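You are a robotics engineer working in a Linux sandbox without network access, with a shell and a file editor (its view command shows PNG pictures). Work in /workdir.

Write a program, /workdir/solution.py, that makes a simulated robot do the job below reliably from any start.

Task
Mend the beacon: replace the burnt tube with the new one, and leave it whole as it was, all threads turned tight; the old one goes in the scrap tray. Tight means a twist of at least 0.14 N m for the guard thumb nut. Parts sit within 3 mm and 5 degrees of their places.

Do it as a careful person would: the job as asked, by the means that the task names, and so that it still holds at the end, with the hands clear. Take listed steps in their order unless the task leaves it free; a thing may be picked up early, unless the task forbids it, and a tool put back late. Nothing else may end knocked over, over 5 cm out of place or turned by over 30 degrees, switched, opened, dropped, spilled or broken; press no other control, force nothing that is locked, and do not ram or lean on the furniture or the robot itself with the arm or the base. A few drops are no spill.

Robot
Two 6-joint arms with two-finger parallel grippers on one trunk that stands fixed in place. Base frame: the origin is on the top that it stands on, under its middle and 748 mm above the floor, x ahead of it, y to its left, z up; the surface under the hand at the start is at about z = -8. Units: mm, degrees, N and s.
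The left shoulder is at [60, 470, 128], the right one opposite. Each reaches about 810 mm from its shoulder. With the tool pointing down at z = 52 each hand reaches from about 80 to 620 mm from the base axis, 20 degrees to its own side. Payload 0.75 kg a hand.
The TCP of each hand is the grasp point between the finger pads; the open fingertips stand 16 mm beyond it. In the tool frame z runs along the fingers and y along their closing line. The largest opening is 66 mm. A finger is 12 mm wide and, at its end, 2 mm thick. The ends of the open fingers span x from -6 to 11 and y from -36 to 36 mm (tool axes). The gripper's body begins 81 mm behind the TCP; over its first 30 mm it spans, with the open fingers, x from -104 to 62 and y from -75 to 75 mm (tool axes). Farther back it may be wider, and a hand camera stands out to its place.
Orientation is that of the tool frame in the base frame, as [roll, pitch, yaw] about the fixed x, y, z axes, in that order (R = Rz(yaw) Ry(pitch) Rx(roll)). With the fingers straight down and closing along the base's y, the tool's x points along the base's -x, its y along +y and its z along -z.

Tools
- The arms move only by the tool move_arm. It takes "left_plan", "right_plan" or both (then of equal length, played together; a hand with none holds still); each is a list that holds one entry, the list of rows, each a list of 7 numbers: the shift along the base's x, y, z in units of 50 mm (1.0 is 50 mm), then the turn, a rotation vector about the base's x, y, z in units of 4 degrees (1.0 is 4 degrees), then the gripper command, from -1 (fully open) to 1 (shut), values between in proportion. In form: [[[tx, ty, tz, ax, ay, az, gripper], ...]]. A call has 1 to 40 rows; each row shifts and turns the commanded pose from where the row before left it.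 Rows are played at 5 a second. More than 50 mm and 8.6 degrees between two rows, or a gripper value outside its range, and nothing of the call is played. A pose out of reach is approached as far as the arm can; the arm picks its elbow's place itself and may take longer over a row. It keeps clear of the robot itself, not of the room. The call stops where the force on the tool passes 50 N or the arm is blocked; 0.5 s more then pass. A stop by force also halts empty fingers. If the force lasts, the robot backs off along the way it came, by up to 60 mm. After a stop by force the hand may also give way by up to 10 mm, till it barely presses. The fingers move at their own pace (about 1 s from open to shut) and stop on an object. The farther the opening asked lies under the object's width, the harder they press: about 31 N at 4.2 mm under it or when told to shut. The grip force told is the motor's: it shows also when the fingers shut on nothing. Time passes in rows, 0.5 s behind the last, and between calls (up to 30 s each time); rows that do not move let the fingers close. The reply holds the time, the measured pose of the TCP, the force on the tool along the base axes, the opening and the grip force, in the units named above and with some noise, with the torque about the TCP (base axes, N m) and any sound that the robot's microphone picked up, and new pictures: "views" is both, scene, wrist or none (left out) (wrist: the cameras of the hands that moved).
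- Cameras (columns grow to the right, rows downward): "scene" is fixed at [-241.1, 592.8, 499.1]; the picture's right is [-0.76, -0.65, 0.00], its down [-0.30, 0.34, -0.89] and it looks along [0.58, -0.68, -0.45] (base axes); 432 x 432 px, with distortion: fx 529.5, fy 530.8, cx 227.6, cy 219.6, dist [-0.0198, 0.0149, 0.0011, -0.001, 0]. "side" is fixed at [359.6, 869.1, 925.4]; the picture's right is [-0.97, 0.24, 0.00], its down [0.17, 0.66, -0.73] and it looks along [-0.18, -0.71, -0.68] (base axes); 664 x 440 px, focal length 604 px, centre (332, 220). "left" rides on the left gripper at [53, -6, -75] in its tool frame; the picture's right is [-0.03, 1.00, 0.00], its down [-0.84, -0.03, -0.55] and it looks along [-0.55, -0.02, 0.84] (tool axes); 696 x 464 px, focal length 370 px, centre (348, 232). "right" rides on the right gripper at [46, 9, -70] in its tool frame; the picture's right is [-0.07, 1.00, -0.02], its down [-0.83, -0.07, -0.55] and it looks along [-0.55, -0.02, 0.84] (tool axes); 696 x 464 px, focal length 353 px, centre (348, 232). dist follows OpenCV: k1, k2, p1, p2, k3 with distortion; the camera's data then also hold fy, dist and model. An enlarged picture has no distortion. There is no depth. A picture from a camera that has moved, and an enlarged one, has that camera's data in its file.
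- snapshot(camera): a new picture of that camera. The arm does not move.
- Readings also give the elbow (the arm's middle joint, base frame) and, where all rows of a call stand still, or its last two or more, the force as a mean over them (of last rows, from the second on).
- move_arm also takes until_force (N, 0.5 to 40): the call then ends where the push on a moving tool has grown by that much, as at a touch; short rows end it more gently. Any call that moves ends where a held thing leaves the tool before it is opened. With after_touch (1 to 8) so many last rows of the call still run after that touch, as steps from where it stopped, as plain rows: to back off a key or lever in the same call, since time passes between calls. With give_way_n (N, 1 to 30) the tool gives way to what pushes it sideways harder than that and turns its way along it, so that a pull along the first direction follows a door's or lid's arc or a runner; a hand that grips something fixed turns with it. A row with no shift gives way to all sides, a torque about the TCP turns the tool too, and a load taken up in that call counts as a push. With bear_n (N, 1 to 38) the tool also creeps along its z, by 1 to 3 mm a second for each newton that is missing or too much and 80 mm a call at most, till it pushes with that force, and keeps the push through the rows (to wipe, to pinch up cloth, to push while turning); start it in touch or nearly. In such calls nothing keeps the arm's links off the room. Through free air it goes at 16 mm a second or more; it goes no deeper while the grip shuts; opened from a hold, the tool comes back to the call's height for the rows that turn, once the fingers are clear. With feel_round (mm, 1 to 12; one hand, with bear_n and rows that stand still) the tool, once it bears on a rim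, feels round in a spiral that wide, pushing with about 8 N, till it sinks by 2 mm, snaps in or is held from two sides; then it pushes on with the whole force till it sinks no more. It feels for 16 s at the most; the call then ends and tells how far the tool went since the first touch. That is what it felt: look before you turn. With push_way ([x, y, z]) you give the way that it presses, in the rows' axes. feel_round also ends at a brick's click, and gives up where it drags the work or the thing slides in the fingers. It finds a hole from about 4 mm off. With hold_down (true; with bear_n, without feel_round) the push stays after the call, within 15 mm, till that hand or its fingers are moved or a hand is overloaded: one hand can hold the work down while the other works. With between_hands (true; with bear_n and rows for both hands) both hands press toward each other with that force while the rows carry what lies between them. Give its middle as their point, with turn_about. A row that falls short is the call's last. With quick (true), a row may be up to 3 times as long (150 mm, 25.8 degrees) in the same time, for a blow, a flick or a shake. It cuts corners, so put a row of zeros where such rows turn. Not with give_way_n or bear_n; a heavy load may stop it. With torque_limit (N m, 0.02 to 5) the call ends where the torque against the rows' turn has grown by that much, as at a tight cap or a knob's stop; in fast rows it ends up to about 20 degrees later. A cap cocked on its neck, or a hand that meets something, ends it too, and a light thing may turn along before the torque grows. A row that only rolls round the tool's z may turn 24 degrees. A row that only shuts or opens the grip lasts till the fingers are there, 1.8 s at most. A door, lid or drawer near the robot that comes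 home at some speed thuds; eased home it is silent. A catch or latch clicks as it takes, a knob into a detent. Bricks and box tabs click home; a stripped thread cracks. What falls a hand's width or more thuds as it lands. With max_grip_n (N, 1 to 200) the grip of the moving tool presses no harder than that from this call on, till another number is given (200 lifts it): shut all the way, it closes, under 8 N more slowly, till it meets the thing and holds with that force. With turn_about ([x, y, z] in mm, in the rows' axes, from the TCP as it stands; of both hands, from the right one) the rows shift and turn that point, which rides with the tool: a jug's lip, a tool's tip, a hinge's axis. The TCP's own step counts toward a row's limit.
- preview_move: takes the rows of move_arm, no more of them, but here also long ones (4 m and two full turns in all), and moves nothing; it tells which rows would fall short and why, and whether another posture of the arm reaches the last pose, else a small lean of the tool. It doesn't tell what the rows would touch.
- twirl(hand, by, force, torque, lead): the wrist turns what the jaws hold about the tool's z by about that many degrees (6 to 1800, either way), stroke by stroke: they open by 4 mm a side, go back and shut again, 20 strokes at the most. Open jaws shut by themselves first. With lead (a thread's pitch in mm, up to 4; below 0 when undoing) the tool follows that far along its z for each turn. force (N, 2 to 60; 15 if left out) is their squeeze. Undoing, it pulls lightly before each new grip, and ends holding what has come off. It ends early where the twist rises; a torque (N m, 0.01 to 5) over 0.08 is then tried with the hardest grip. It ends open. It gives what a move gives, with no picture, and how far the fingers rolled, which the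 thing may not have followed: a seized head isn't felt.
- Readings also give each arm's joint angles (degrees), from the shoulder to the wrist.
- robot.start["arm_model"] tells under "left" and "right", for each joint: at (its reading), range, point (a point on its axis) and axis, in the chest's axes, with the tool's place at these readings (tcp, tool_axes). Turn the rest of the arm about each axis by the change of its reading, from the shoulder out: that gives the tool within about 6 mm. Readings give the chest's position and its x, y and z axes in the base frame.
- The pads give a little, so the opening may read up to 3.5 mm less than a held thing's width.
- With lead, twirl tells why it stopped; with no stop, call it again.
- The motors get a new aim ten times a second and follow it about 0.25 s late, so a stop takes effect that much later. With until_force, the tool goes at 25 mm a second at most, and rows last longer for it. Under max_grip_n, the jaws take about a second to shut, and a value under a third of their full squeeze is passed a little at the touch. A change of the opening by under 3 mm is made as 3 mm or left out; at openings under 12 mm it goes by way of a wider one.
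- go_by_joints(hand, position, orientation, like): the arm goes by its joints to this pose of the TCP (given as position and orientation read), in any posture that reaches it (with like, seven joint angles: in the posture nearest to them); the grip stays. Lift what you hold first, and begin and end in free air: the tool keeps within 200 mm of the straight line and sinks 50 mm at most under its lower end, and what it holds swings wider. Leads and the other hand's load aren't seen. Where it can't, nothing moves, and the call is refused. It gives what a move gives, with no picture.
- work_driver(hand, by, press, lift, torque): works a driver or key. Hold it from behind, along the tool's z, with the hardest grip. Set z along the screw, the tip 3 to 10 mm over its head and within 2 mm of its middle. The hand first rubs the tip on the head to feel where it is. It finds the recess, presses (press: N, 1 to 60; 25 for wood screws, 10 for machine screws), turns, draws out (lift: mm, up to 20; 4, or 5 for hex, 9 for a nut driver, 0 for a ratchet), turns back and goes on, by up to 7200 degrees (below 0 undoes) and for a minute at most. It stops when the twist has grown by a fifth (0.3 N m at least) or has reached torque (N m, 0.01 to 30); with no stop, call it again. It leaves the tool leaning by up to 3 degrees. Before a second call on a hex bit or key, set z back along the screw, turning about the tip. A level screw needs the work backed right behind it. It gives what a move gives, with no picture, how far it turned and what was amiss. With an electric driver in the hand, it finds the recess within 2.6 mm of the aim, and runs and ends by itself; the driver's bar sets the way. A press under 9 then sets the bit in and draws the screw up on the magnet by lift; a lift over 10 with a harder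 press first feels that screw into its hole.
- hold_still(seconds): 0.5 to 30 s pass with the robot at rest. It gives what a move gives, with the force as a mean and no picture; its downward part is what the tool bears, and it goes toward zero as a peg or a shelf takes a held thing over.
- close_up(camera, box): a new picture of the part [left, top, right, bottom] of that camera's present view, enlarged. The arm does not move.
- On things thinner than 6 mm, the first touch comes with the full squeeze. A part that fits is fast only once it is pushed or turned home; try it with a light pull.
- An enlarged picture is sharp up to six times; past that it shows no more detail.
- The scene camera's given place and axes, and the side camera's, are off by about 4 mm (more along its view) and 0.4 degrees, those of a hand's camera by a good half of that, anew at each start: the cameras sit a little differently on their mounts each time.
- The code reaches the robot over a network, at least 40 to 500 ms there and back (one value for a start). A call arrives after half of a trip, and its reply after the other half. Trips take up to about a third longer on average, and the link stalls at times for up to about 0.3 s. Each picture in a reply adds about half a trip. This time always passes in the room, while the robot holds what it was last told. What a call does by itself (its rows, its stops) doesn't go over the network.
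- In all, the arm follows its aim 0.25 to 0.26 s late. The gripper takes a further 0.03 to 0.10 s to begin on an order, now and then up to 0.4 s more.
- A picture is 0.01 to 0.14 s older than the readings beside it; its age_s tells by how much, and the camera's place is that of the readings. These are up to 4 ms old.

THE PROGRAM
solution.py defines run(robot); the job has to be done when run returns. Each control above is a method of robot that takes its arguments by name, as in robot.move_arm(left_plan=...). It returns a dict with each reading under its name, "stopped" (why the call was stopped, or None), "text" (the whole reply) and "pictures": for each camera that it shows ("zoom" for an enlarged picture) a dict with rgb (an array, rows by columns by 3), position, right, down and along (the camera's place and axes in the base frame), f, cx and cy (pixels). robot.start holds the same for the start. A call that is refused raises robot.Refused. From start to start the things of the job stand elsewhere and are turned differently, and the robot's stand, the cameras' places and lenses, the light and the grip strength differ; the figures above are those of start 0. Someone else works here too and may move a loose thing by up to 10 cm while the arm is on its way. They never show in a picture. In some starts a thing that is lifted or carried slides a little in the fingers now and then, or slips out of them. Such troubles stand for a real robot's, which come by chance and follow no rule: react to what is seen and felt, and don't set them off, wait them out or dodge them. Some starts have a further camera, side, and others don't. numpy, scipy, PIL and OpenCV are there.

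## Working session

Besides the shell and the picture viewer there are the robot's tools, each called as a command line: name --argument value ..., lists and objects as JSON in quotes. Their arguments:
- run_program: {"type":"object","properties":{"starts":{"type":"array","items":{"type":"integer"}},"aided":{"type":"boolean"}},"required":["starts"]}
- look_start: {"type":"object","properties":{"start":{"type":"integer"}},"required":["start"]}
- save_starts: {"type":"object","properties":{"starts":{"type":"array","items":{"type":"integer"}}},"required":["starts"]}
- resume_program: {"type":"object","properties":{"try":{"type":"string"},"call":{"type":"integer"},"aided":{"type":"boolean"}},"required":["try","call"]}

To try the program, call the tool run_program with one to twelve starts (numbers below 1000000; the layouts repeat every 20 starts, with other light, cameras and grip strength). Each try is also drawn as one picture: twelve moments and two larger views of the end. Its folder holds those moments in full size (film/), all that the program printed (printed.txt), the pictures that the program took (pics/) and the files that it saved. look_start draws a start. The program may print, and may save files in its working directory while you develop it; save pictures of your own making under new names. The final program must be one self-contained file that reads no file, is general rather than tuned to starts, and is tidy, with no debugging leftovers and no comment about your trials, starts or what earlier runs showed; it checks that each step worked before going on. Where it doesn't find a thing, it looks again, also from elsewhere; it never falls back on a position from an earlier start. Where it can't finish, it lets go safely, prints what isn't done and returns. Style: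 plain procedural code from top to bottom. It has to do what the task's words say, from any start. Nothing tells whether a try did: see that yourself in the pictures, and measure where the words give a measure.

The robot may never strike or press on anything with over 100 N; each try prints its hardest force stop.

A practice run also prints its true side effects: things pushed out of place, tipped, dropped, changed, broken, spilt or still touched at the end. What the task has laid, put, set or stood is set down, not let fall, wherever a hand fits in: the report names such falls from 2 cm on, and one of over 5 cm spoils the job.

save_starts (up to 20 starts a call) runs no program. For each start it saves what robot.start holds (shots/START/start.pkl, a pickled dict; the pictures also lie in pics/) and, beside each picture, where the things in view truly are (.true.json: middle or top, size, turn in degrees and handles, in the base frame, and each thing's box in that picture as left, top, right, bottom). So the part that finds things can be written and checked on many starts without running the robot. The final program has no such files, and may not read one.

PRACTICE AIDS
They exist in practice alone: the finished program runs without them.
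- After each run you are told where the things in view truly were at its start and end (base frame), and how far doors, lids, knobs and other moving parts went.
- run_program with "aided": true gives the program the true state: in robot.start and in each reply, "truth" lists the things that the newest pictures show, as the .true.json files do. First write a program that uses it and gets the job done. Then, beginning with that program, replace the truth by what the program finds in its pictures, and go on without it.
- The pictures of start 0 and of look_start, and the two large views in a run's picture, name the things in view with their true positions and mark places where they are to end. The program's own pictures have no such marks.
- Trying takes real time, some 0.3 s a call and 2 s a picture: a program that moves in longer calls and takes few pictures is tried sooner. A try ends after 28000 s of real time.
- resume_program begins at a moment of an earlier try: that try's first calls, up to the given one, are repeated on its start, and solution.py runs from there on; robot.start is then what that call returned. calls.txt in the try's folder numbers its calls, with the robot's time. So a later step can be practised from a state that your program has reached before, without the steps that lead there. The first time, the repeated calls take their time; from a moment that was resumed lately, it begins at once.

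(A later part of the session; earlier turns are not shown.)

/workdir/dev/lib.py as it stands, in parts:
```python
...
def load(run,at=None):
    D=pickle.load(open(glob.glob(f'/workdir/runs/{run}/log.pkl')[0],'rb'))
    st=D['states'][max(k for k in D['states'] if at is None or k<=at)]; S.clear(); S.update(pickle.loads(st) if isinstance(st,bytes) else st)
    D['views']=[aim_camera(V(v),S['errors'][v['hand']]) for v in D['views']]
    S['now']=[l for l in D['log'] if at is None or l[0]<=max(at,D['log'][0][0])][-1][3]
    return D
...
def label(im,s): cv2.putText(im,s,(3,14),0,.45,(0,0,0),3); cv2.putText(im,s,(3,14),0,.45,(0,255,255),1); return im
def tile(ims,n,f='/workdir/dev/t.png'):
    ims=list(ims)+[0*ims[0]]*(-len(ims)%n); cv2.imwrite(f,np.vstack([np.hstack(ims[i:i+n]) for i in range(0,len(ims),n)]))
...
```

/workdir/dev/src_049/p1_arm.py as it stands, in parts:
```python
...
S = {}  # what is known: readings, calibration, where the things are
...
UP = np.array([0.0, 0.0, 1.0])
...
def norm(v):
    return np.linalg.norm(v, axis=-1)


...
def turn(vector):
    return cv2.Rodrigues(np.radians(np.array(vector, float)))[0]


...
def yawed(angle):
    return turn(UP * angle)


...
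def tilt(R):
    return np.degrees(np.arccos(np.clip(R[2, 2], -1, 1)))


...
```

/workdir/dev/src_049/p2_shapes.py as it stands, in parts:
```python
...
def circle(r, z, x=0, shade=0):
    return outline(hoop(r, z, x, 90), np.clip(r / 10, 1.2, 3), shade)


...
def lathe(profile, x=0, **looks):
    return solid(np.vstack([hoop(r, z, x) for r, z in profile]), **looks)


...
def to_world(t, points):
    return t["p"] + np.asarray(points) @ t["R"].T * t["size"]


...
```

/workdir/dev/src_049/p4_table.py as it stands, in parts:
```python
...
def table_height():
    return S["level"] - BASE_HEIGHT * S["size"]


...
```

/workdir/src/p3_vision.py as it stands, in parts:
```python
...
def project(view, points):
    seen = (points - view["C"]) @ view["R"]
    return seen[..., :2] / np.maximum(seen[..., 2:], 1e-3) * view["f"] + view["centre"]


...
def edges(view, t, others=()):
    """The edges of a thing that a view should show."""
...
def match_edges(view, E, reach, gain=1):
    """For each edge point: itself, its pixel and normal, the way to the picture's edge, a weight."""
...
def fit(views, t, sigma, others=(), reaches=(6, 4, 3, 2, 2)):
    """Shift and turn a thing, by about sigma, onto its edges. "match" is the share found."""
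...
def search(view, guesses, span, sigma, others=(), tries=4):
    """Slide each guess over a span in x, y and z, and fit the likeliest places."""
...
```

```bash
cd /workdir && cat src/p6* src/p7* src/p8*
```

```text
# -------------------------------------------------------------- thumb nuts

STROKE = 40  # as far as the fingers can turn beside the guard
THREAD = 5.2  # how far a nut rises from tight to free
FIRM = 0.14 + 0.12 + 0.14  # N m: the twist asked, the wrist's friction and a margin
NUTS = {"first nut": STUDS[0], "second nut": STUDS[1]}


def nut_pose(nut):
    """The hand's pose on a nut, leaning a little away from the guard."""
    outward = heading(nut["R"][:, 0] * S["stud"])
    R = leaning(4.5, outward) @ down(outward + S["camera side"])
    return to_world(nut, UP * (GRIPS["nut"][0] + 4)) - R @ [0.3, 0, 12], R


def choose_stance(x):
    """Choose the hand for the nut at x, and whether its camera is to be outside or over the guard."""
    heights, efforts = height_map(but=["base"]), {}
    for side in (0, 180):
        S.update({"stud": x, "camera side": side})
        p, R = nut_pose(seated("nut", x))
        poses = [(p + UP * 50, R), (p, R @ yawed(25)), (p, R @ yawed(-25))]
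        for hand in HANDS:
            wound = max(0, abs(joints_for(hand, p, R)[5]) + 25 - JOINT_HIGH[5])
            efforts[hand, side] = 3 * (hand != S["main"]) + side / 45 + wound + sum(
                hardship(hand, heights, *pair, 30) for pair in poses)
    hand, S["camera side"] = min(efforts, key=efforts.get)
    return hand


def sight_nut(hand):
    """See where the nut is on its stud now. The base's place follows it."""
    view, base = look(hand), S["base"]
    nut = search(view, [dict(S["nut"], R=base["R"])], [15, 15, 0], [3, 3, 1.5, 0, 0, 0])
    if nut["match"] < 0.45:
        raise Slipped
    stud = np.array([S["stud"], 0, 0])
    block = dict(base, p=np.r_[nut["p"][:2], base["p"][2]], shape=([solid(BLOCK["points"] - stud)], []))
    cage = dict(base, shape=([lathe([(39, 0), (39, 75)])], []))
    block = search(view, spun(block, range(-18, 19, 3)), [0, 0, 0], [0.7, 0.7, 0.7, 0, 0, 3], [nut, cage])
    R = block["R"] if block["match"] > 0.4 else base["R"]
    S["base"] = S["things"]["base"] = dict(base, p=np.r_[nut["p"][:2], base["p"][2]] - R @ stud * S["size"], R=R)
    S["nut"] = dict(nut, R=R)


def reach_nut(hand, nut):
    """Bring the fingers down from over the guard to either side of a nut, and feel its width."""
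    take_turn(hand, gap_for("nut"))
    S["nut"] = dict(nut, R=S["base"]["R"])
    p, R = nut_pose(S["nut"])
    move(hand, p + UP * 60 + unit((p - S["base"]["p"]) * [1, 1, 0]) * 8, R)
    settle(hand, p + UP * 20, R, 2, 3)
    sight_nut(hand)
    if lower(hand, *nut_pose(S["nut"]), 7) > 3:
        raise Slipped
    grip(hand, 0)
    if not holds(hand, "nut"):
        raise Slipped
    S["light grip"] = opening(hand) - 0.6
    grip(hand, gap_for("nut"))


def centre_on_nut(hand, roll):
    """Centre the open fingers on the nut, rolled."""
    take_turn(hand, gap_for("nut"))
    sight_nut(hand)
    p, R = nut_pose(S["nut"])
    settle(hand, p, R @ yawed(roll), 1.2, 3)
    ease(hand)


def strokes(hand, way, count):
    """Quick strokes, so lightly gripped that the fingers slip before they would turn the base."""
    half = S["aim"][hand][1][:, 2] * way * STROKE / 2
    there = [row(hand, rotation=half * share, width=S["light grip"]) for share in (1, 1, 0)]
    back = [row(hand, rotation=-half * share) for share in (1, 1, 0)]
    stopped = play(hand, (there + back) * count, max_grip_n=200, quick=True, torque_limit=0.1)
    if stopped:
        centre_on_nut(hand, -way * STROKE / 2)
    return stopped


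def spin(hand, way):
    """Turn the nut on (way 1) or off (way -1) until it gets no farther; give how far it has come in all."""
    heights, progress, stopped = S["nut heights"], [], ""
    centre_on_nut(hand, -way * STROKE / 2)  # heights compare well only when seen from one side
    place = S["base"]["p"]
    for _ in range(40):
        centre_on_nut(hand, -way * STROKE / 2)
        heights.append(S["nut"]["p"][2])
        gone = way * (heights[0] - heights[-1])
        progress += [gone] * (not stopped)
        span = 2 if gone > THREAD - 0.8 else 4
        stalled = len(progress) > span and gone - progress[-1 - span] < 0.2 * span
        drags_base = way > 0 and gone > THREAD - 1.7 and norm(S["base"]["p"] - place) > 4
        if "torque" in stopped or stalled or drags_base:
            break
        place = S["base"]["p"]
        stopped = strokes(hand, way, 6)
    return gone


def wrench(hand, way, torque=0.6, start=-STROKE / 2, angle=STROKE):
    """One slow stroke, bearing down so that the base stays put; give the twist read at its end, infinite at a stop."""
    for _ in range(3):
        centre_on_nut(hand, way * start)
        grip(hand, 0)
        if -3.3 < opening(hand) - GRIPS["nut"][1] * S["size"] < 0.8:
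            break
    press(hand, *pose(hand), -UP * 11)
    step = S["aim"][hand][1][:, 2] * way * 2.5
    stopped = play(hand, [row(hand, rotation=step)] * round(angle / 2.5), torque_limit=torque)
    twist = np.inf if "torque" in stopped else way * S["now"][hand + "_ft_torque"][2]
    if not stopped:
        ease(hand)
    grip(hand, gap_for("nut"))
    return twist


def tighten(hand):
    """Wrench a nut that has begun to resist until it keeps a firm twist, drags the base or lets the fingers slip."""
    before, twists = S["base"]["R"], [0]
    for start in (-STROKE / 2, 0) * 4:  # in one half of a stroke the fingers merely ride down the knurls
        twists.append(wrench(hand, 1, start=start, angle=STROKE / 2))
        sight_nut(hand)
        if min(twists[-2:]) > FIRM or turn_vector(before @ S["base"]["R"].T)[2] > 6:
            break


def base_stayed(view, rise):
    """Tell that the base has not come up with the nut."""
    base, held, x = S["base"], [carried(view["hand"])], S["stud"]
    tipped = base["R"] @ turn([0, -np.sign(x) * np.degrees(rise / 140), 0])
    lifted = dict(base, p=base["p"] + UP * rise * 80 / 140, R=tipped)
    return search(view, spun(base, (-4, 0, 4)), [6, 6, 0], [3, 3, 0.3, 0, 0, 3], held)["match"] > max(
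        0.35, search(view, [lifted], [6, 6, 0], [3, 3, 0.3, 0.3, 0.3, 3], held)["match"])


def lift_nut(hand, name):
    """Try with a light pull whether the nut comes off."""
    for way, count in ((1, 1), (-1, 2)):  # a turn back frees a nut that binds at the thread's end
        centre_on_nut(hand, -way * STROKE / 2)
        strokes(hand, way, count)
    centre_on_nut(hand, 0)
    grip(hand, 0, GRIPS["nut"][2])
    begin_hold(hand, name, S["nut"])
    p, R = pose(hand)
    if lower(hand, p + UP * 16, R, 4, UP) < 2 and base_stayed(look(hand), 16):
        return True
    lower(hand, p, R)
    ease(hand)
    del S["held"][hand]
    return False


def turn_off(hand, name, nut):
    """Unscrew a nut until it rises no more and lift it off; tell whether that worked."""
    reach_nut(hand, nut)
    set_fitted([part for part in S["fitted"] if part != ("nut", S["stud"])])
    risen = 0
    for attempt in range(6):
        if risen < 2.2:
            wrench(hand, -1)
        risen = spin(hand, -1)
        if risen < 2.2 and attempt < 2:
            S["light grip"] -= 0.4
        elif lift_nut(hand, name):
            return True
    let_go(hand, S["nut"])
    return False


def turn_tight(hand, nut):
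    """Run a nut down its thread and tighten it; tell whether it is down and tight."""
    reach_nut(hand, nut)
    for _ in range(6):
        run_down = spin(hand, 1) > THREAD - 1.7
        stiff = any(wrench(hand, 1, torque) > FIRM for torque in (0.24, 0.24, 0.24, 0.2, 0.17, 0.17))
        if stiff and run_down:
            tighten(hand)
            break
        if stiff:  # it is cocked
            wrench(hand, -1)
            wrench(hand, -1)
        S["light grip"] -= 0.4
    let_go(hand, S["nut"])
    return stiff and run_down


def unscrew(name):
    S["nut heights"] = []
    take_off(choose_stance(NUTS[name]), name, NUTS[name], nut_pose, turn_off)


def screw_on(name):
    x = NUTS[name]
    for _ in range(4):
        hand = choose_stance(x)
        if name in S["things"]:
            put_on(hand, name, x, nut_pose)
            S["nut heights"] = []
        nut = sight_on_beacon(hand, "nut", x, nut_pose)
        try:
            if not nut:
                set_fitted(S["fitted"][:-1])
                S["things"][name] = resting("nut", seated("nut", x)["p"])[0][0]
            elif turn_tight(hand, nut):
                return
        except Slipped:
            let_go(hand, S["nut"])
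    raise RuntimeError(f"the {name} could not be turned tight")

# --------------------------------------------------------------- the tubes

def ready_tube():
    """Have the new tube stand, and look at it from all sides until its stripe shows."""
    hand = S["main"]
    for offset in (0, 20, -20):
        t = stand_up(hand, "new tube")
        for yaw in heading(SHOULDER[hand] - t["p"]) + offset + np.array([0, 70, 140, -70, -140]):
            R = down(yaw)
            places = [t["p"] + UP * 115 + R[:, 0] * out for out in (75, 45, 15)]
            travel(hand, min(places, key=lambda p: hardship(hand, height_map(), p, R)), R)
            view = look(hand)
            seen = see(view, t)
            if seen and by_stripe(view, seen):
                S["things"]["new tube"] = by_stripe(view, seen)
                return
    raise RuntimeError("the new tube's stripe was not found")


def pulling_pose(hand, towards):
    """The left hand astride the burnt tube or the right one on it, leaning towards a heading."""
    if hand == "left":
        R = down(towards + 180, -50)
        return S["base"]["p"] + yawed(towards)[:, 0] * 8 + UP * 3 - R @ [-1.7, 0, 16], R
    R = down(towards + 180, -42)
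    return to_world(S["base"], UP * 11.5) - R @ (TIP - [0, 0, 3.5]), R


def plan_pull():
    """The headings towards which the two hands lean, nearly opposite to one another."""
    heights, costs = height_map(but=["base", "burnt tube"]), {}
    for hand in HANDS:
        for towards in range(-180, 180, 5):
            p, R = pulling_pose(hand, towards)
            q = joints_for(hand, p, R)
            off_axis = abs(wrap(2 * (towards - heading(S["base"]["R"][:, 0])))) / 2
            away = p + UP * 45 + yawed(towards)[:, 0] * (45 if hand == "right" else 10)
            costs[hand, towards] = (hardship(hand, heights, p, R, 56) + hardship(hand, heights, away, R, 56)
                                    + 6 * abs(np.sin(np.radians(q[3:5])).prod())
                                    + 15 * (hand == "left" and 26 < off_axis < 68))  # a finger would meet a stud
    pairs = [(a, wrap(a + apart)) for a in range(-180, 180, 5) for apart in range(155, 206, 5)]
    best = min(pairs, key=lambda ab: costs["left", ab[0]] + costs["right", ab[1]] - abs(wrap(ab[0] - ab[1])) / 15)
    return dict(zip(HANDS, best))


def keep_clear(p, R, width):
    """Keep tall things from being parked where a hand will be."""
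    points = hand_points(p, R, width)
    ceiling = np.full(GRID.shape[:2], 999.0)
    np.minimum.at(ceiling, tuple(cells(points).T), points[:, 2] - table_height())
    S["ceiling"] = np.minimum(S["ceiling"], ndimage.minimum_filter(ceiling, 9))


def bear_down(p, R):
    for force in (9, 18, 26):
        press("left", p + UP * min(6, miss("left", p, R)[2]), R, -UP * force)


def bear_on_base(towards):
    """Hold the base down with the left hand."""
    take_turn("left", 62 * S["size"])
    approach_base("left", *pulling_pose("left", towards), body(S["things"]["burnt tube"])[:, 2].max())
    p, R = pulling_pose("left", towards)
    settle("left", p + UP * 25, R, 2, 3)
    follow_base(look("left"), [S["things"]["burnt tube"]])
    p, R = pulling_pose("left", towards)
    lower("left", p - UP * 3, R)
    bear_down(p, R)
    return pose("left")


def grip_burnt_tube(towards):
    """Take the burnt tube with the right hand, at whatever height it has been drawn to."""
    p, R = pulling_pose("right", towards)
    grip("right", gap_for("tube"))
    travel("right", p - R[:, 2] * 60 + UP * 45, R)
    for distance in (45, 18):
        settle("right", p - R[:, 2] * distance, R, 2, 3)
        view, others = look("right"), [fingers(*pose("left"), opening("left"))]
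        follow_base(view, others + [S["things"]["burnt tube"]])
        t = best_match(fit([view], raised(seated("tube"), by), [1, 1, 1, 1, 1, 0], others) for by in (0, 3, 6, 9))
        S["things"]["burnt tube"] = t if t["match"] > 0.45 else seated("tube")
        p = pulling_pose("right", towards)[0] + S["things"]["burnt tube"]["p"] - S["base"]["p"]
    lower("right", p, R, 5, R[:, 2])
    grip("right", 0)
    return pose("right")


def tug(hold, touch, back):
    """Tug at the burnt tube from wherever it has got to, harder when it has not given; tell whether it came."""
    force, risen = 4, 0
    for _ in range(40):
        if not holds("right", "tube"):
            break
        stopped = press("right", *pose("right"), (UP + 0.2 * back) * force, 25)
        before, risen = risen, miss("right", *hold)[2] - miss("left", *touch)[2]
        ease("right")
        if risen > 16 or stopped and "pop" in S["heard"]:
            break
        if stopped:
            bear_down(*touch)
        force = min(34, force + 3 * (risen - before < 0.6)) - 6 * bool(stopped)
    return "pop" in S["heard"] or risen > 16 and holds("right", "tube")


def pull_tube():
    """One hand holds the base down while the other pulls the burnt tube; tell whether it is out of its socket."""
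    towards = plan_pull()
    S["heard"] = ""
    touch = bear_on_base(towards["left"])
    hold = grip_burnt_tube(towards["right"])
    back = yawed(towards["right"])[:, 0]
    out = tug(hold, touch, back)
    if not out:
        grip("right", 46)
    move("right", hold[0] + UP * (60 if out else 45) + back * 45, hold[1])
    ease("left")
    move("left", touch[0] + UP * 70 - back * 15, touch[1])
    go_home("left")
    if out:
        begin_hold("right", "burnt tube", S["things"]["burnt tube"], hold)
    return out or not sight_on_beacon(S["main"], "tube", 0, pose_to_take)


def scrap_tube():
    """Pull the burnt tube and lay it in the tray, until the tray's floor shows it."""
    S["things"]["burnt tube"] = seated("tube")
    set_fitted([])
    if not any(pull_tube() for _ in range(4)):
        raise RuntimeError("the burnt tube could not be pulled")
    for _ in range(5):
        try:
            if "right" not in S["held"]:
                find("right", "burnt tube")
                if not pick_up("burnt tube", ["right"]):
                    continue
            measure_hold("right", find_tray("right")[-1])
            set_down("right", place_in_tray("right"))
        except Slipped:
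            rise("right", 30)
        take_turn("right", 66)
        if tray_filled(find_tray("right")):
            S["things"].pop("burnt tube", None)
            return
    raise RuntimeError("the burnt tube is not in the tray")


def find_tray(hand):
    """Look at the tray, past either side of what the hand holds, until most of it has shown; give the views."""
    last = target = S["things"]["tray"]["p"]
    views = []
    for aside in (0, 0.42, -0.42, 0.42, -0.42, 0.42, -0.42)[hand in S["held"]:]:
        poses = outlooks(hand, target, 360, aside)
        travel(hand, *poses[len(views) // 2 % len(poses)])
        views.append(look(hand))
        tray = sight_tray(views, last)
        if tray["match"] > 0.8:
            break
        target = tray["p"] if tray["match"] > 0.15 else last
    if tray["match"] < 0.45:
        raise RuntimeError("the scrap tray was not found")
    S["things"]["tray"] = tray
    return views


def tray_filled(views):
    """Tell whether something lies on the tray's floor: it is not red and, unlike glare, it has edges."""
    floor, signs = to_world(S["things"]["tray"], box(range(-50, 51, 2), range(-34, 35, 2), (16,))), []
    for view in views:
        pixels = project(view, floor[~hidden(view["fingers"], floor, view["C"], 4)])
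        pixels = pixels[in_view(view, pixels)]
        signs.append(np.c_[sample(redness(view), pixels) < 0.5, norm(sample(edge_field(view), pixels)) > 0.3])
    signs = np.vstack(signs)
    return signs.sum(0).min() > 0.04 * len(signs)


def place_in_tray(hand):
    """How the hand can rest the tube that it holds on the tray's floor."""
    heights, back = height_map(but=["tray"]), -S["held"][hand]["R"][2]
    angle, height = min(RESTS["tube"], key=lambda rest: abs(rest[0] - np.degrees(np.arccos(back[2]))))
    places = []
    for towards in range(0, 360, 15):
        place = S["things"]["tray"]["p"] + yawed(towards) @ [15, 0, height * S["size"] + 4]
        places.append(thing("tube", place, leaning(-angle, towards) @ yawed(towards - heading(back))))

    def effort(t):
        p, R = pose_to_put(hand, t)
        swing = abs(joints_for(hand, p, R) - joints(hand))[3:].sum()
        return hardship(hand, heights, p, R, 40) + strain(hand, p + UP * 60, R) + swing / 200

    return min(places, key=effort)


def by_stripe(view, t):
    """The tube, turned so that its -y is at its red stripe; None if the view does not show that."""
    outward = hoop(1, 0, count=120)
    points = to_world(t, 11.84 * outward + UP * np.array([8, 11, 14])[:, None, None])
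    pixels = project(view, points)
    visible = outward @ unit(to_local(t, view["C"]) * [1, 1, 0]) > 0.45
    visible &= in_view(view, pixels[1]) & ~hidden(view["fingers"], points[1], view["C"], 0.7)
    if visible.sum() < 12:
        return None
    red = sample(hues(view), pixels)[:, visible, 0].mean(0)
    red = np.maximum(red - np.median(red) - 0.25, 0)
    if red.sum() < 0.6:
        return None
    return dict(t, R=t["R"] @ yawed(heading(red @ outward[visible]) + 90))


def push_home(hand):
    """Push the tube into its socket until it snaps in; if it binds, let it right itself and grip it anew."""
    for _ in range(3):
        grip(hand, 0)
        for force in range(8, 41, 4):
            snapped = "snap" in S["heard"]
            p, R = pose_to_put(hand, seated("tube"))
            if press(hand, p + UP * miss(hand, p, R)[2], R, -UP * force) or snapped:
                break
        ease(hand)
        measure_hold(hand, look(hand))
        t = dict(seated("tube"), p=carried(hand)["p"])
        if "snap" in S["heard"] or t["p"][2] < S["base"]["p"][2] + 1:
            return
        del S["held"][hand]
        grip(hand, gap_for("tube"))
        settle(hand, *pose_to_take(t))
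        begin_hold(hand, "new tube", t)
    let_go(hand, t)
    raise RuntimeError("the new tube did not snap into its socket")


# ----------------------------------------------------------------- the job

def look_round():
    views = take_bearings()
    tube, tray = sight_tube(views), sight_tray(views)
    if not tube or tray["match"] < 0.45:
        views += survey(60)
        tube, tray = sight_tube(views), sight_tray(views)
    if not tube or tray["match"] < 0.2:
        raise RuntimeError("the new tube or the scrap tray was not found")
    S["things"].update({"new tube": tube, "tray": tray})
    carve(views)
    for hand, towards in plan_pull().items():
        keep_clear(*pulling_pose(hand, towards), 56)


def make_ready(name):
    stand_up(S["main"], name)


def uncover(name):
    take_off(S["main"], name)


def refit(name):
    put_on(S["main"], name)


def job():
    steps = [("find the parts", look_round), ("stand the new tube ready", make_ready, "new tube")]
    steps += [(f"take off the {name}", unscrew, name) for name in NUTS]
    steps += [(f"take off the {name}", uncover, name) for name in COVERS[::-1]]
    steps += [("put the burnt tube in the tray", scrap_tube)]
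    steps += [(f"put on the {name}", refit, name) for name in ("new tube", *COVERS)]
    steps += [(f"turn the {name} tight", screw_on, name) for name in NUTS]
    return steps


def withdraw():
    """Set down whatever is still held and take both hands away."""
    for hand in sorted(HANDS, key=lambda hand: hand not in S["held"]) if "fixed" in S else ():
        try:
            if hand in S["held"]:
                put_aside(hand)
            go_home(hand)
        except (RuntimeError, Slipped, S["robot"].Refused):
            print(f"The {hand} hand could not be put away.")


def work(steps):
    for i, (_, step, *arguments) in enumerate(steps):
        try:
            step(*arguments)
        except (RuntimeError, S["robot"].Refused) as trouble:
            print(f"Stopped: {trouble}. Not done: " + "; ".join(left[0] for left in steps[i:]))
            break
    withdraw()


def run(robot):
    S.clear()
    S.update({"robot": robot, "now": robot.start, "size": 1.0, "things": {}, "held": {}, "heard": "", "failed": [],
              "table hue": {}, "ceiling": np.full(GRID.shape[:2], 999.0),
              "errors": {hand: np.zeros(15) for hand in HANDS},
              "play": dict.fromkeys(HANDS, PLAY), "width": dict.fromkeys(HANDS, 66),
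              "fitted": [(kind, 0) for kind in ("tube", *COVERS)] + [("nut", x) for x in STUDS]})
    S["aim"] = {hand: (read_pose(hand)[0] + UP * 6, down(180)) for hand in HANDS}
    work(job())
```

```bash
cd /workdir && grep -n "def sight_tray" src/p5_parts.py && sed -n '/def sight_tray/,/to_open_table = /p' src/p5_parts.py; cat dev/lib.py dev/wrap.py dev/ov.py dev/build.py dev/drop.py
```

```text
345:def sight_tray(views, near=None):
def sight_tray(views, near=None):
    """The rectangle that covers the most red and the least bare table; "match" tells how well."""
    red, clear = np.zeros((2,) + GRID.shape[:2], np.float32)
    for view in views:
        pixels = project(view, GRID + UP * (table_height() + 22))
        red += in_view(view, pixels) * sample(redness(view), pixels)
        clear += in_view(view, pixels) * sample(bare_table(view), pixels)
    evidence = (red - clear) / np.maximum(red + clear, 1)
    allowed = GRID[..., 0] > 0 if near is None else norm(GRID - near) < 200
    offsets, trays = GRID[:41, :41] - GRID[20, 20], []
    for yaw in range(0, 180, 10):
        inside = np.float32((abs(offsets @ yawed(yaw)) <= [72, 56, 1]).all(-1))
        score = allowed * cv2.filter2D(evidence, -1, cv2.blur(inside, (3, 3)), borderType=cv2.BORDER_CONSTANT)
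        place = GRID.reshape(-1, 3)[score.argmax()] + UP * table_height()
        trays.append(dict(thing("tray", place, yawed(yaw)), size=1, match=score.max() / inside.sum()))
    return best_match(trays)


def see(view, t):
    """The thing as the view shows it near its last place, or None."""
    others = [u for u in S["things"].values() if norm(u["p"] - t["p"]) > 40]
    turns = (0, -15, 15) if sigma_for(t)[5] else (0,)
    seen = search(view, spun(t, turns), [15, 15, 0], sigma_for(t), others)
    return seen if seen["match"] > LEAST_MATCH[t["kind"]] and shown(view, seen, others) > 0.3 else None


def scour(view, name, radius):
    """The sightings of a loose part within a radius of its last place."""
    t, found = S["things"][name], []
    others = [u for key, u in S["things"].items() if key not in (name, "tray")]
    heights = height_map(but=[name, "tray"])
    to_open_table = distance_from(heights == 0)
import glob,pickle,sys,time,json
exec(''.join(open(f).read() for f in sorted(glob.glob('/workdir/src/p*.py'))))
np.set_printoptions(precision=2,suppress=True,linewidth=200)
class V(dict):
    def __missing__(s,k):
        if k=='rgb': return cv2.imdecode(s['png'],1)
        if k=='image': s[k]=cv2.GaussianBlur(s['rgb'].astype(np.float32),(0,0),.8); return s[k]
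        raise KeyError(k)
def load(run,at=None):
    D=pickle.load(open(glob.glob(f'/workdir/runs/{run}/log.pkl')[0],'rb'))
    st=D['states'][max(k for k in D['states'] if at is None or k<=at)]; S.clear(); S.update(pickle.loads(st) if isinstance(st,bytes) else st)
    D['views']=[aim_camera(V(v),S['errors'][v['hand']]) for v in D['views']]
    S['now']=[l for l in D['log'] if at is None or l[0]<=max(at,D['log'][0][0])][-1][3]
    return D
def draw(v,Es,k=2,cols=((0,255,0),(255,0,255),(0,255,255))*9):
    im=cv2.resize(v['rgb'],None,fx=k,fy=k,interpolation=cv2.INTER_CUBIC if k>1 else cv2.INTER_AREA)
    for E,col in zip(Es,cols):
        for u in (E if E.shape[1]==2 else project(v,E[:,:3])):
            if abs(u).max()<5000: cv2.circle(im,tuple(np.round(((u+.5)*k-.5)*16).astype(int)),12 if k>1 else 6,col,-1,cv2.LINE_AA,4)
    return im[:,:,::-1].copy()
def label(im,s): cv2.putText(im,s,(3,14),0,.45,(0,0,0),3); cv2.putText(im,s,(3,14),0,.45,(0,255,255),1); return im
def tile(ims,n,f='/workdir/dev/t.png'):
    ims=list(ims)+[0*ims[0]]*(-len(ims)%n); cv2.imwrite(f,np.vstack([np.hstack(ims[i:i+n]) for i in range(0,len(ims),n)]))
def plot(series,size=(300,300),title=''):
    im=np.full((size[1],size[0],3),255,np.uint8); A=np.vstack([s for s in series if len(s)]); lo,hi=A.min(0),A.max(0); hi=hi+1e-6
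    f=lambda p:np.c_[10+(p[:,0]-lo[0])/(hi[0]-lo[0])*(size[0]-20),size[1]-10-(p[:,1]-lo[1])/(hi[1]-lo[1])*(size[1]-40)].astype(np.int32)
    z=f(np.zeros((1,2)))[0]; cv2.line(im,(int(z[0]),0),(int(z[0]),size[1]),(200,200,200)); cv2.line(im,(0,int(z[1])),(size[0],int(z[1])),(200,200,200))
    rg=np.random.RandomState(1)
    for s in series:
        c=tuple(int(x) for x in rg.randint(0,200,3))
        if len(s):
            cv2.polylines(im,[f(s)],False,c,1,cv2.LINE_AA)
            for p in f(s): cv2.circle(im,tuple(int(x) for x in p),2,c,-1)
    cv2.putText(im,title+' x %.1f..%.1f y %.1f..%.1f'%(lo[0],hi[0],lo[1],hi[1]),(3,14),0,.4,(0,0,0)); return im

# ======== development wrapper (not part of the final program)
import pickle as _pk, copy as _cp, traceback as _tb, time as _tm
np.set_printoptions(precision=2, suppress=True, linewidth=200)
_LOG=[]; _VIEWS=[]; _FITS=[]; _STATES={}; _N=[RESUME_AT]; _TRUTH={}
_call0,_look0,_fit0,_search0=call,look,fit,search
def _small(S): return {k:v for k,v in S.items() if k not in('robot','now','views','finger views')}
def _snap(x): return {k:_snap(v) for k,v in x.items()} if isinstance(x,dict) else x
_T0=_tm.time()
def call(control,**k):
    if _tm.time()-_T0>5000 or S["now"]["t"]>4800: raise KeyError('dev time cap')
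    _STATES.setdefault(_N[0],_snap(_small(S)))
    r=_call0(control,**k); _N[0]+=1
    _LOG.append((_N[0],control,k,{a:b for a,b in S['now'].items() if a not in('pictures','arm_model')}))
    if r.get('heard') or r['stopped']: say('  !',r.get('heard',''),(r['stopped'] or '')[:70],[S['now'][h+'_ft_torque'][2] for h in HANDS])
    for t in r.get('truth',[]): _TRUTH[t['name']]=t
    _LOG[-1][3]['lead']=_cp.deepcopy(S.get('play')); _LOG[-1][3]['goal']=_GOAL.pop() if _GOAL else None
    return r
_GOAL=[]; _move0=move
def move(hand,p,R,step=30):
    _GOAL[:]=[(np.array(p,float),R)]; return _move0(hand,p,R,step)
def look(hand):
    v=_look0(hand); v['id']=len(_VIEWS); v['n']=_N[0]
    _VIEWS.append({**{k:x for k,x in v.items() if k!='image'},'png':cv2.imencode('.png',S['now']['pictures'][hand]['rgb'])[1],'width':opening(hand),'truth':S['now'].get('truth')})
    return v
_depth=[0]
def _note(views,t,others):
    if not _depth[0]:
        who=[f.name for f in _tb.extract_stack()[:-2]][-3:]
        for v in views: _FITS.append(dict(view=v.get('id'),n=v.get('n'),kind=t.get('kind'),p=t['p'],R=t['R'],size=t['size'],match=t['match'],who=who,C=v['C'],VR=v['R'],px=project(v,edges(v,t,[*others,v['fingers']])[:,:3]).astype(np.float32)))
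def fit(views,t,sigma,others=(),*a,**k):
    r=_fit0(views,t,sigma,others,*a,**k)
    if a: return r
    pass; _note(views,r,others); return r
def search(view,g,span,sigma,others=(),tries=4):
    _depth[0]+=1
    try: r=_search0(view,g,span,sigma,others,tries)
    finally: _depth[0]-=1
    _note([view],r,others); return r
_OUT=open('say.txt','w')
def say(*a): print('[%d %.0fs]'%(_N[0],S['now']['t']),*a,file=_OUT,flush=True)
def show(h,tag=''):
    r=S['now']; say(tag,pose(h)[0],'F',r[h+'_ft_force'],r[h+'_ft_torque'],'w',r[h+'_width'],r[h+'_grasp_force'],r['stopped'] or '')
def tr(*names):
    r=call('snapshot',camera='scene')
    for t in r.get('truth',[]):
        if not names or any(n in t['name'] for n in names): print('      T',t['name'],t.get('centre'),t['yaw'],t.get('tilt'),t.get('foot_top_z'))
def szoom(p,half=40,cam='scene'):
    c=call('snapshot',camera=cam)['pictures'][cam]; d=np.array(p)-c['position']; u=np.array([d@c['right'],d@c['down']])/(d@c['along'])*c['f']+[c['cx'],c['cy']]
    call('close_up',camera=cam,box=[int(x) for x in(u[0]-half,u[1]-half,u[0]+half,u[1]+half)])
def mark(tag=''):
    _STATES[_N[0]]=_snap(_small(S)); say('MARK',tag)
def _brief(x):
    if isinstance(x,dict) and 'p' in x: return '<%s %s yaw %.1f tilt %.1f m %.2f>'%(x.get('kind'),x['p'].round(1),heading(x['R'][:,0]),tilt(x['R']),x.get('match',-1))
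    if isinstance(x,dict): return '{..}'
    if isinstance(x,np.ndarray): return str(x.round(2)) if x.ndim==1 and x.size<16 else 'A'
    if isinstance(x,(list,tuple)): return '('+' '.join(_brief(y) for y in x[:3])+')'
    if isinstance(x,float): return '%.2f'%x
    return str(x)
def _trace(name,marks):
    f=globals()[name]
    def g(*a,**k):
        if marks: mark(name+_brief(a))
        r=f(*a,**k); say(' '*2+name+_brief(a),'->',_brief(r)); return r
    globals()[name]=g
for _n in TRACE.split():
    if _n.strip('*') in globals(): _trace(_n.strip('*'),_n.endswith('*'))
_run0=globals().get('run')
def run(robot):
    t0=_tm.time()
    try:
        if RESUME_STATE:
            import base64,zlib
            r0=robot.start; _N[0],_,st=min(_pk.loads(zlib.decompress(base64.b64decode(RESUME_STATE))),key=lambda s:norm(np.array(s[1])-[r0['t'],*r0['left_position'],*r0['right_position']]))
            S.update(st); S.setdefault('failed',[]); S['robot']=robot; S['now']=robot.start; S['things']['base']=S['base']
        (globals().get('experiment') or _run0)(robot)
    except Exception as e: say(_tb.format_exc()); print(repr(e)[:200],[f.name for f in _tb.extract_tb(e.__traceback__)][-3:])
    mark('end'); say('real',_tm.time()-t0,'cpu',_tm.process_time())
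    _pk.dump(dict(log=_LOG,views=_VIEWS,fits=_FITS,states=_STATES),open('log.pkl','wb'))
"""ov.py RUN [from to] [filter]  : tile views with their fits -> dev/t.png (env K scale, N columns, CROP)"""
import os
exec(open('/workdir/dev/lib.py').read())
a=sys.argv[1:]
D=load(a[0]+'*' if len(a[0])<4 else a[0])
lo,hi=(int(a[1]),int(a[2])) if len(a)>2 else (0,10**6)
flt=a[3] if len(a)>3 else ''
K=float(os.environ.get('K',.7)); ims=[]
for v in D['views']:
    if not lo<=v['n']<=hi: continue
    fs=[f for f in D['fits'] if f['view']==v['id']]
    if flt and not any(flt in ' '.join(f['who']) for f in fs): continue
    im=draw(v,[] if os.environ.get('RAW') else [f['px'] for f in fs[-3:]],K)
    if os.environ.get('CROP'):
        c=[int(float(x)*K) for x in os.environ['CROP'].split(',')]; im=im[c[1]:c[3],c[0]:c[2]].copy()
    ims.append(label(im,'%d %s '%(v['n'],v['hand'][0])+' '.join('%s:%.2f'%(f['kind'],f['match']) for f in fs[-3:])))
ims=ims[::int(os.environ.get('STEP',1))]
print(len(ims)); tile(ims,min(len(ims),int(os.environ.get('N',3))))
"""build.py [final] | [exp.py] [TRY:CALL[:STATECALL] ...]  (several resume states: the nearest to robot.start is used)"""
import sys,glob,pickle,base64,zlib
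a=sys.argv[1:]
src=''.join(open(f).read() for f in sorted(glob.glob('/workdir/src/p*.py')))
if a[:1]!=['final']:
    exp=open(a.pop(0)).read() if a and a[0].endswith('.py') else ''
    sts=[]
    for x in a:
        r,*n=x.split(':'); D=pickle.load(open(f'/workdir/runs/{r}/log.pkl','rb')); st=D['states'][int(n[-1])]
        now=[l for l in D['log'] if l[0]<=int(n[0])][-1][3]
        sts.append((int(n[0]),[now['t'],*now['left_position'],*now['right_position']],pickle.loads(st) if isinstance(st,bytes) else st))
    st=base64.b64encode(zlib.compress(pickle.dumps(sts))).decode() if sts else ''
    src+=f'\nRESUME_AT=0\nRESUME_STATE="{st}"\nTRACE={open("/workdir/dev/trace.txt").read()!r}\n'+exp+open('/workdir/dev/wrap.py').read()
open('/workdir/solution.py','w').write(src.rstrip()+'\n'); compile(src,'solution.py','exec'); print(len(src.split('\n')),'lines')

_travel0=travel; _dropped=set()
def travel(hand,p,R):
    if hand in S['held']:
        t=S['held'][hand]; key=(t['name'],'pop' in S.get('dev','') or not S['fitted'] or 'new tube' not in S['things'])
        if key not in _dropped and 'ceiling' in S and S['now']['t']>250:
            _dropped.add(key); rg=np.random.RandomState(int(S['now']['t']*1000)%2**31)
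            if rg.rand()<DROP_P:
                at,R0=pose(hand); mode=rg.randint(3); top=max(at[2],table_height()+150)
                on_base=norm((at-S['base']['p'])[:2])<80
                if on_base or mode==2:
                    goal=p+UP*rg.uniform(30,90) if on_base else at+UP*rg.uniform(30,90)
                    _travel0(hand,goal,R if on_base else R0)
                else: move(hand,at+UP*rg.uniform(30,90),R0)
                if mode:
                    at,R0=pose(hand); move(hand,at,leaning(32,heading(SHOULDER[hand]-at)+rg.uniform(-70,70))@R0)
                say('DROP',t['name'],mode,pose(hand)[0]); print('DROP',t['name'],mode,end='; ')
                call('move_arm',**{hand+'_plan':[[row(hand,width=66)]*4+[row(hand)]*6]}); watch_hold(hand)
    _travel0(hand,p,R)
DROP_P=0.3
```

```bash
cd /workdir && cat > dev/t1.py <<'E'
exec(open('/workdir/dev/lib.py').read())
D=load('051_start104',310)
ims=[]
for v in D['views']:
    if 266<=v['n']<=320 and v['truth']:
        ts=[t for t in v['truth'] if 'nut' in t['name']]
        print(v['n'],v['hand'],[(t['name'],t.get('centre'),t.get('tilt'),t.get('size'),t['yaw']) for t in ts][:2])
E
python dev/t1.py | cut -c1-260
```

```text
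266 left [('guard thumb nut', [101.0, 207.0, 46.0], 0, [20.0, 20.0, 13.0], -173.0), ('guard thumb nut', [215.0, 31.0, 6.0], 90, [20.0, 20.0, 13.0], -116.0)]
271 left [('guard thumb nut', [101.0, 207.0, 46.0], 0, [20.0, 20.0, 13.0], -173.0), ('guard thumb nut', [215.0, 31.0, 6.0], 90, [20.0, 20.0, 13.0], -116.0)]
274 left [('guard thumb nut', [101.0, 207.0, 46.0], 0, [20.0, 20.0, 13.0], -173.0), ('guard thumb nut', [215.0, 31.0, 6.0], 90, [20.0, 20.0, 13.0], -116.0)]
277 left [('guard thumb nut', [101.0, 207.0, 46.0], 0, [20.0, 20.0, 13.0], -173.0), ('guard thumb nut', [215.0, 31.0, 6.0], 90, [20.0, 20.0, 13.0], -116.0)]
279 left [('guard thumb nut', [101.0, 207.0, 46.0], 0, [20.0, 20.0, 13.0], -173.0), ('guard thumb nut', [215.0, 31.0, 6.0], 90, [20.0, 20.0, 13.0], -116.0)]
283 left [('guard thumb nut', [101.0, 207.0, 46.0], 0, [20.0, 20.0, 13.0], -173.0), ('guard thumb nut', [215.0, 31.0, 6.0], 90, [20.0, 20.0, 13.0], -116.0)]
293 left [('guard thumb nut', [101.0, 207.0, 46.0], 0, [20.0, 20.0, 13.0], -173.0), ('guard thumb nut', [216.0, 32.0, 29.0], 90, [20.0, 20.0, 13.0], -117.0)]
297 left [('guard thumb nut', [101.0, 207.0, 46.0], 0, [20.0, 20.0, 13.0], -173.0), ('guard thumb nut', [-83.0, 151.0, 29.0], 173, [20.0, 20.0, 13.0], -27.0)]
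310 left [('guard thumb nut', [101.0, 207.0, 46.0], 0, [20.0, 20.0, 13.0], -173.0), ('guard thumb nut', [-83.0, 149.0, 4.0], 180, [20.0, 20.0, 13.0], -27.0)]
312 left [('guard thumb nut', [101.0, 207.0, 46.0], 0, [20.0, 20.0, 13.0], -173.0), ('guard thumb nut', [-83.0, 149.0, 4.0], 180, [20.0, 20.0, 13.0], -27.0)]
314 left [('guard thumb nut', [101.0, 207.0, 46.0], 0, [20.0, 20.0, 13.0], -173.0), ('guard thumb nut', [-83.0, 149.0, 4.0], 180, [20.0, 20.0, 13.0], -27.0)]
316 left [('guard thumb nut', [101.0, 207.0, 46.0], 0, [20.0, 20.0, 13.0], -173.0), ('guard thumb nut', [-83.0, 149.0, 4.0], 180, [20.0, 20.0, 13.0], -27.0)]
```

```bash
cd /workdir && sed -n '/^\[25[0-9] /,$p' runs/051_start104/say.txt | cut -c1-200 | head -60
```

```text
(no output)
```

```bash
cd /workdir && grep -v "^$" runs/051_start104/say.txt | awk -F'[][ ]' '$2>=245' | cut -c1-200 | head -50; cat > dev/t1.py <<'E'
exec(open('/workdir/dev/lib.py').read())
D=load('051_start104',310)
ims=[]
for v in D['views']:
    if v['n'] in (271,274,277,279,283,293,297,310,312,314,316):
        fs=[f for f in D['fits'] if f['view']==v['id'] and f['kind']=='nut']
        tr=[t for t in v['truth'] if 'nut' in t['name']][1]
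        c=np.array(tr['centre'])
        fs=[f for f in fs if norm(f['p']-c)<30]
        f=max(fs,key=lambda f:f['match']) if fs else None
        cc=f['p']+f['R'][:,2]*7 if f else c
        u=project(v,cc); h=int(22*v['f']/norm(cc-v['C']))
        M=np.array([[150/h,0,150-u[0]*150/h],[0,150/h,150-u[1]*150/h]])
        im=cv2.warpAffine(v['rgb'],M,(300,300),flags=cv2.INTER_CUBIC)[:,:,::-1].copy()
        ims.append(label(im,'%d d=%d'%(v['n'],norm(cc-v['C']))))
tile(ims,4)
E
python dev/t1.py
```

```text
[260 518s]   lift_nut(left first nut) -> True
[260 518s]   turn_off(left first nut <nut [204.3 148.2  36.9] yaw -29.8 tilt 0.1 m 0.85>) -> True
[262 524s]   ! thud stopped in row 5 (left hand): the held thing left the tool; the comman [0.0, 0.04]
[267 531s]   sight_on_beacon(left nut 60) -> None
[267 531s] MARK stand_up(left first nut)
[271 536s]   look_closely(left first nut) -> None
[279 554s]   look_closely(left first nut) -> <nut [222.8  26.4   6. ] yaw -116.5 tilt 86.9 m 0.73>
[279 554s]   find(left first nut) -> <nut [222.8  26.4   6. ] yaw -116.5 tilt 86.9 m 0.73>
[293 577s]   pick_up(first nut (left right)) -> left
[310 604s]   look_closely(left first nut) -> None
[346 703s]   look_closely(left first nut) -> None
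[348 705s]   look_closely(left first nut) -> None
[353 716s]   look_closely(left first nut) -> None
[358 726s]   look_closely(left first nut) -> None
[363 736s]   look_closely(left first nut) -> None
[366 742s]   look_closely(left first nut) -> None
[369 750s]   look_closely(left first nut) -> None
[373 758s]   look_closely(left first nut) -> None
[375 765s] MARK end
[375 765s] real 757.5370798110962 cpu 139.546344025
```

View /workdir/dev/t.png

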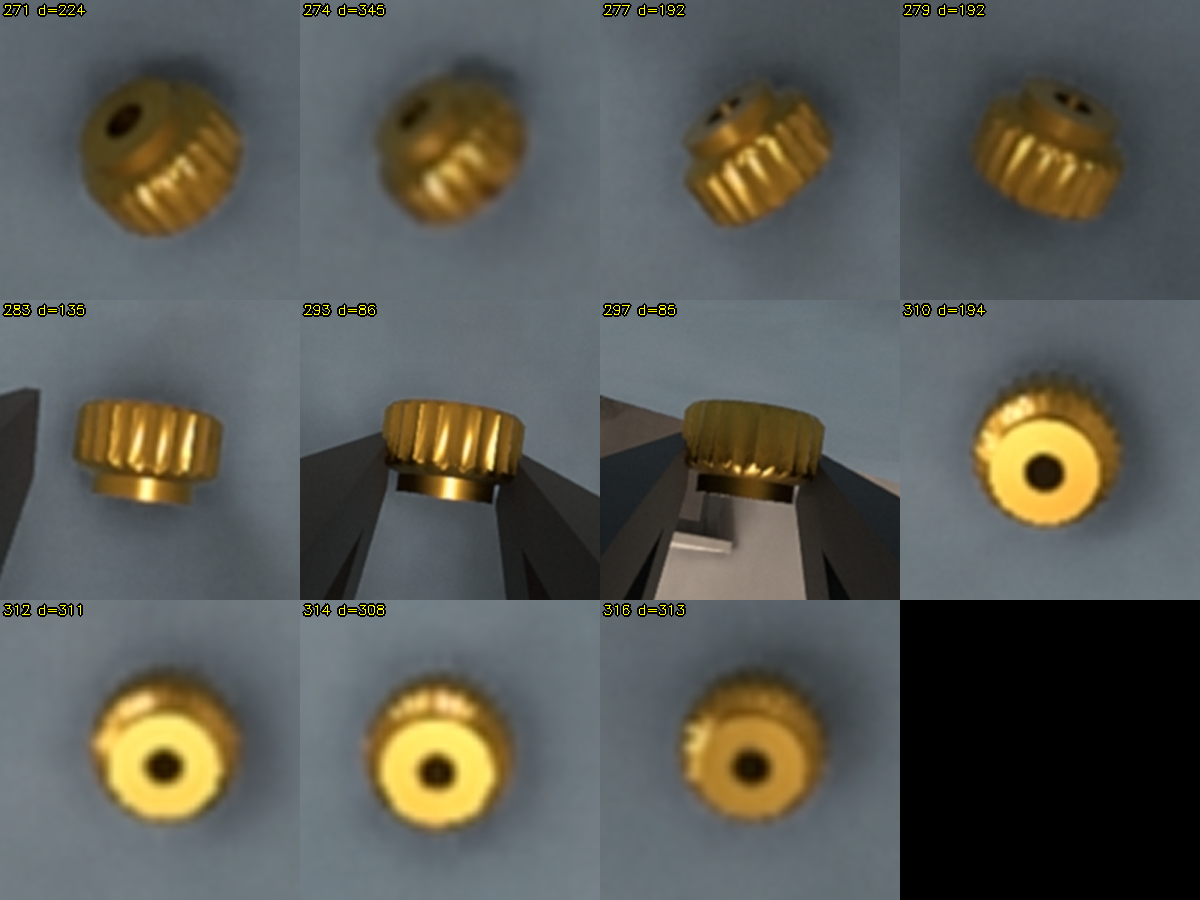

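```bash
cd /workdir && cat > dev/t1.py <<'E'
exec(open('/workdir/dev/lib.py').read())
from scipy.optimize import least_squares
D=load('051_start104',310); print(S['size'], table_height())
VV={v['n']:v for v in D['views']}
def shape(x):
    r1,z1,r2,z2,R,z3,r3,H,rh=x
    return ([lathe([(r2,z1),(R,z2),(R,z3),(r3,H)],step=1),lathe([(r1,0),(r1,z1)],step=1)],[circle(r1,0),circle(rh,0),circle(rh,H)])
x=np.array([7.4,4.2,8.5,5.5,10.35,12.8,9.8,13.3,2.8])
def best(n,flip):
    v=VV[n]; fs=[f for f in D['fits'] if f['view']==v['id'] and f['kind']=='nut']
    tr=[t for t in v['truth'] if 'nut' in t['name']][1]; c=np.array(tr['centre'])
    f=max([f for f in fs if norm(f['p']-c)<30],key=lambda f:f['match'])
    t=dict(kind='nut',p=f['p'],R=f['R'],size=S['size'],shape=shape(x))
    c=to_world(t,UP*7)
    gs=[]
    for R in ([yawed(a)@turn([90,0,0]) for a in range(0,360,10)] if n<297 else [turn([180,0,0])]):
        gs.append(dict(t,R=R,p=c-R[:,2]*7))
    return search(v,gs,[6,6,0],[4,4,1.5,3,3,8],tries=20)
T={n:best(n,0) for n in (271,277,279,283,293,297,310,312)}
for it in range(5):
    for n in T: T[n]=fit([VV[n]],dict(T[n],shape=shape(x)),[3,3,.5,3,3,5],reaches=(3,2,2))
    print({n:(round(t['match'],2),round(tilt(t['R'])),round(t['p'][2]-table_height(),1)) for n,t in T.items()})
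    def cost(x):
        tot=0;N=0
        for n,t in T.items():
            v=VV[n]; E=edges(v,dict(t,shape=shape(x)),[v['fingers']])
            _,_,_,m,w=match_edges(v,E,3)
            tot+=(w*np.exp(-m**2/1.0)).mean()
        return -tot
    for i in range(len(x)):
        if i==4: continue
        c=[(cost(x+np.eye(len(x))[i]*d),d) for d in (0,-.3,-.15,.15,.3)]
        x[i]+=min(c)[1]
    print(x,cost(x))
ims=[]
for n,t in T.items():
    v=VV[n]; cc=to_world(t,UP*7); u=project(v,cc); h=int(20*v['f']/norm(cc-v['C'])); k=150/h
    M=np.array([[k,0,150-u[0]*k],[0,k,150-u[1]*k]])
    im=cv2.warpAffine(v['rgb'],M,(300,300),flags=cv2.INTER_CUBIC)[:,:,::-1].copy()
    for q in project(v,edges(v,dict(t,shape=shape(x)),[v['fingers']])[:,:3]): cv2.circle(im,tuple(np.round(M@np.r_[q,1]).astype(int)),1,(0,255,0),-1)
    ims.append(label(im,'%d %.2f'%(n,t['match'])))
tile(ims,4)
E
python dev/t1.py
```

```text
0.9804669917948777 -4.7146872236122235Traceback (most recent call last):
  File "/workdir/dev/t1.py", line 19, in <module>
    T={n:best(n,0) for n in (271,277,279,283,293,297,310,312)}
         ~~~~^^^^^
  File "/workdir/dev/t1.py", line 12, in best
    f=max([f for f in fs if norm(f['p']-c)<30],key=lambda f:f['match'])
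ValueError: max() iterable argument is empty
```

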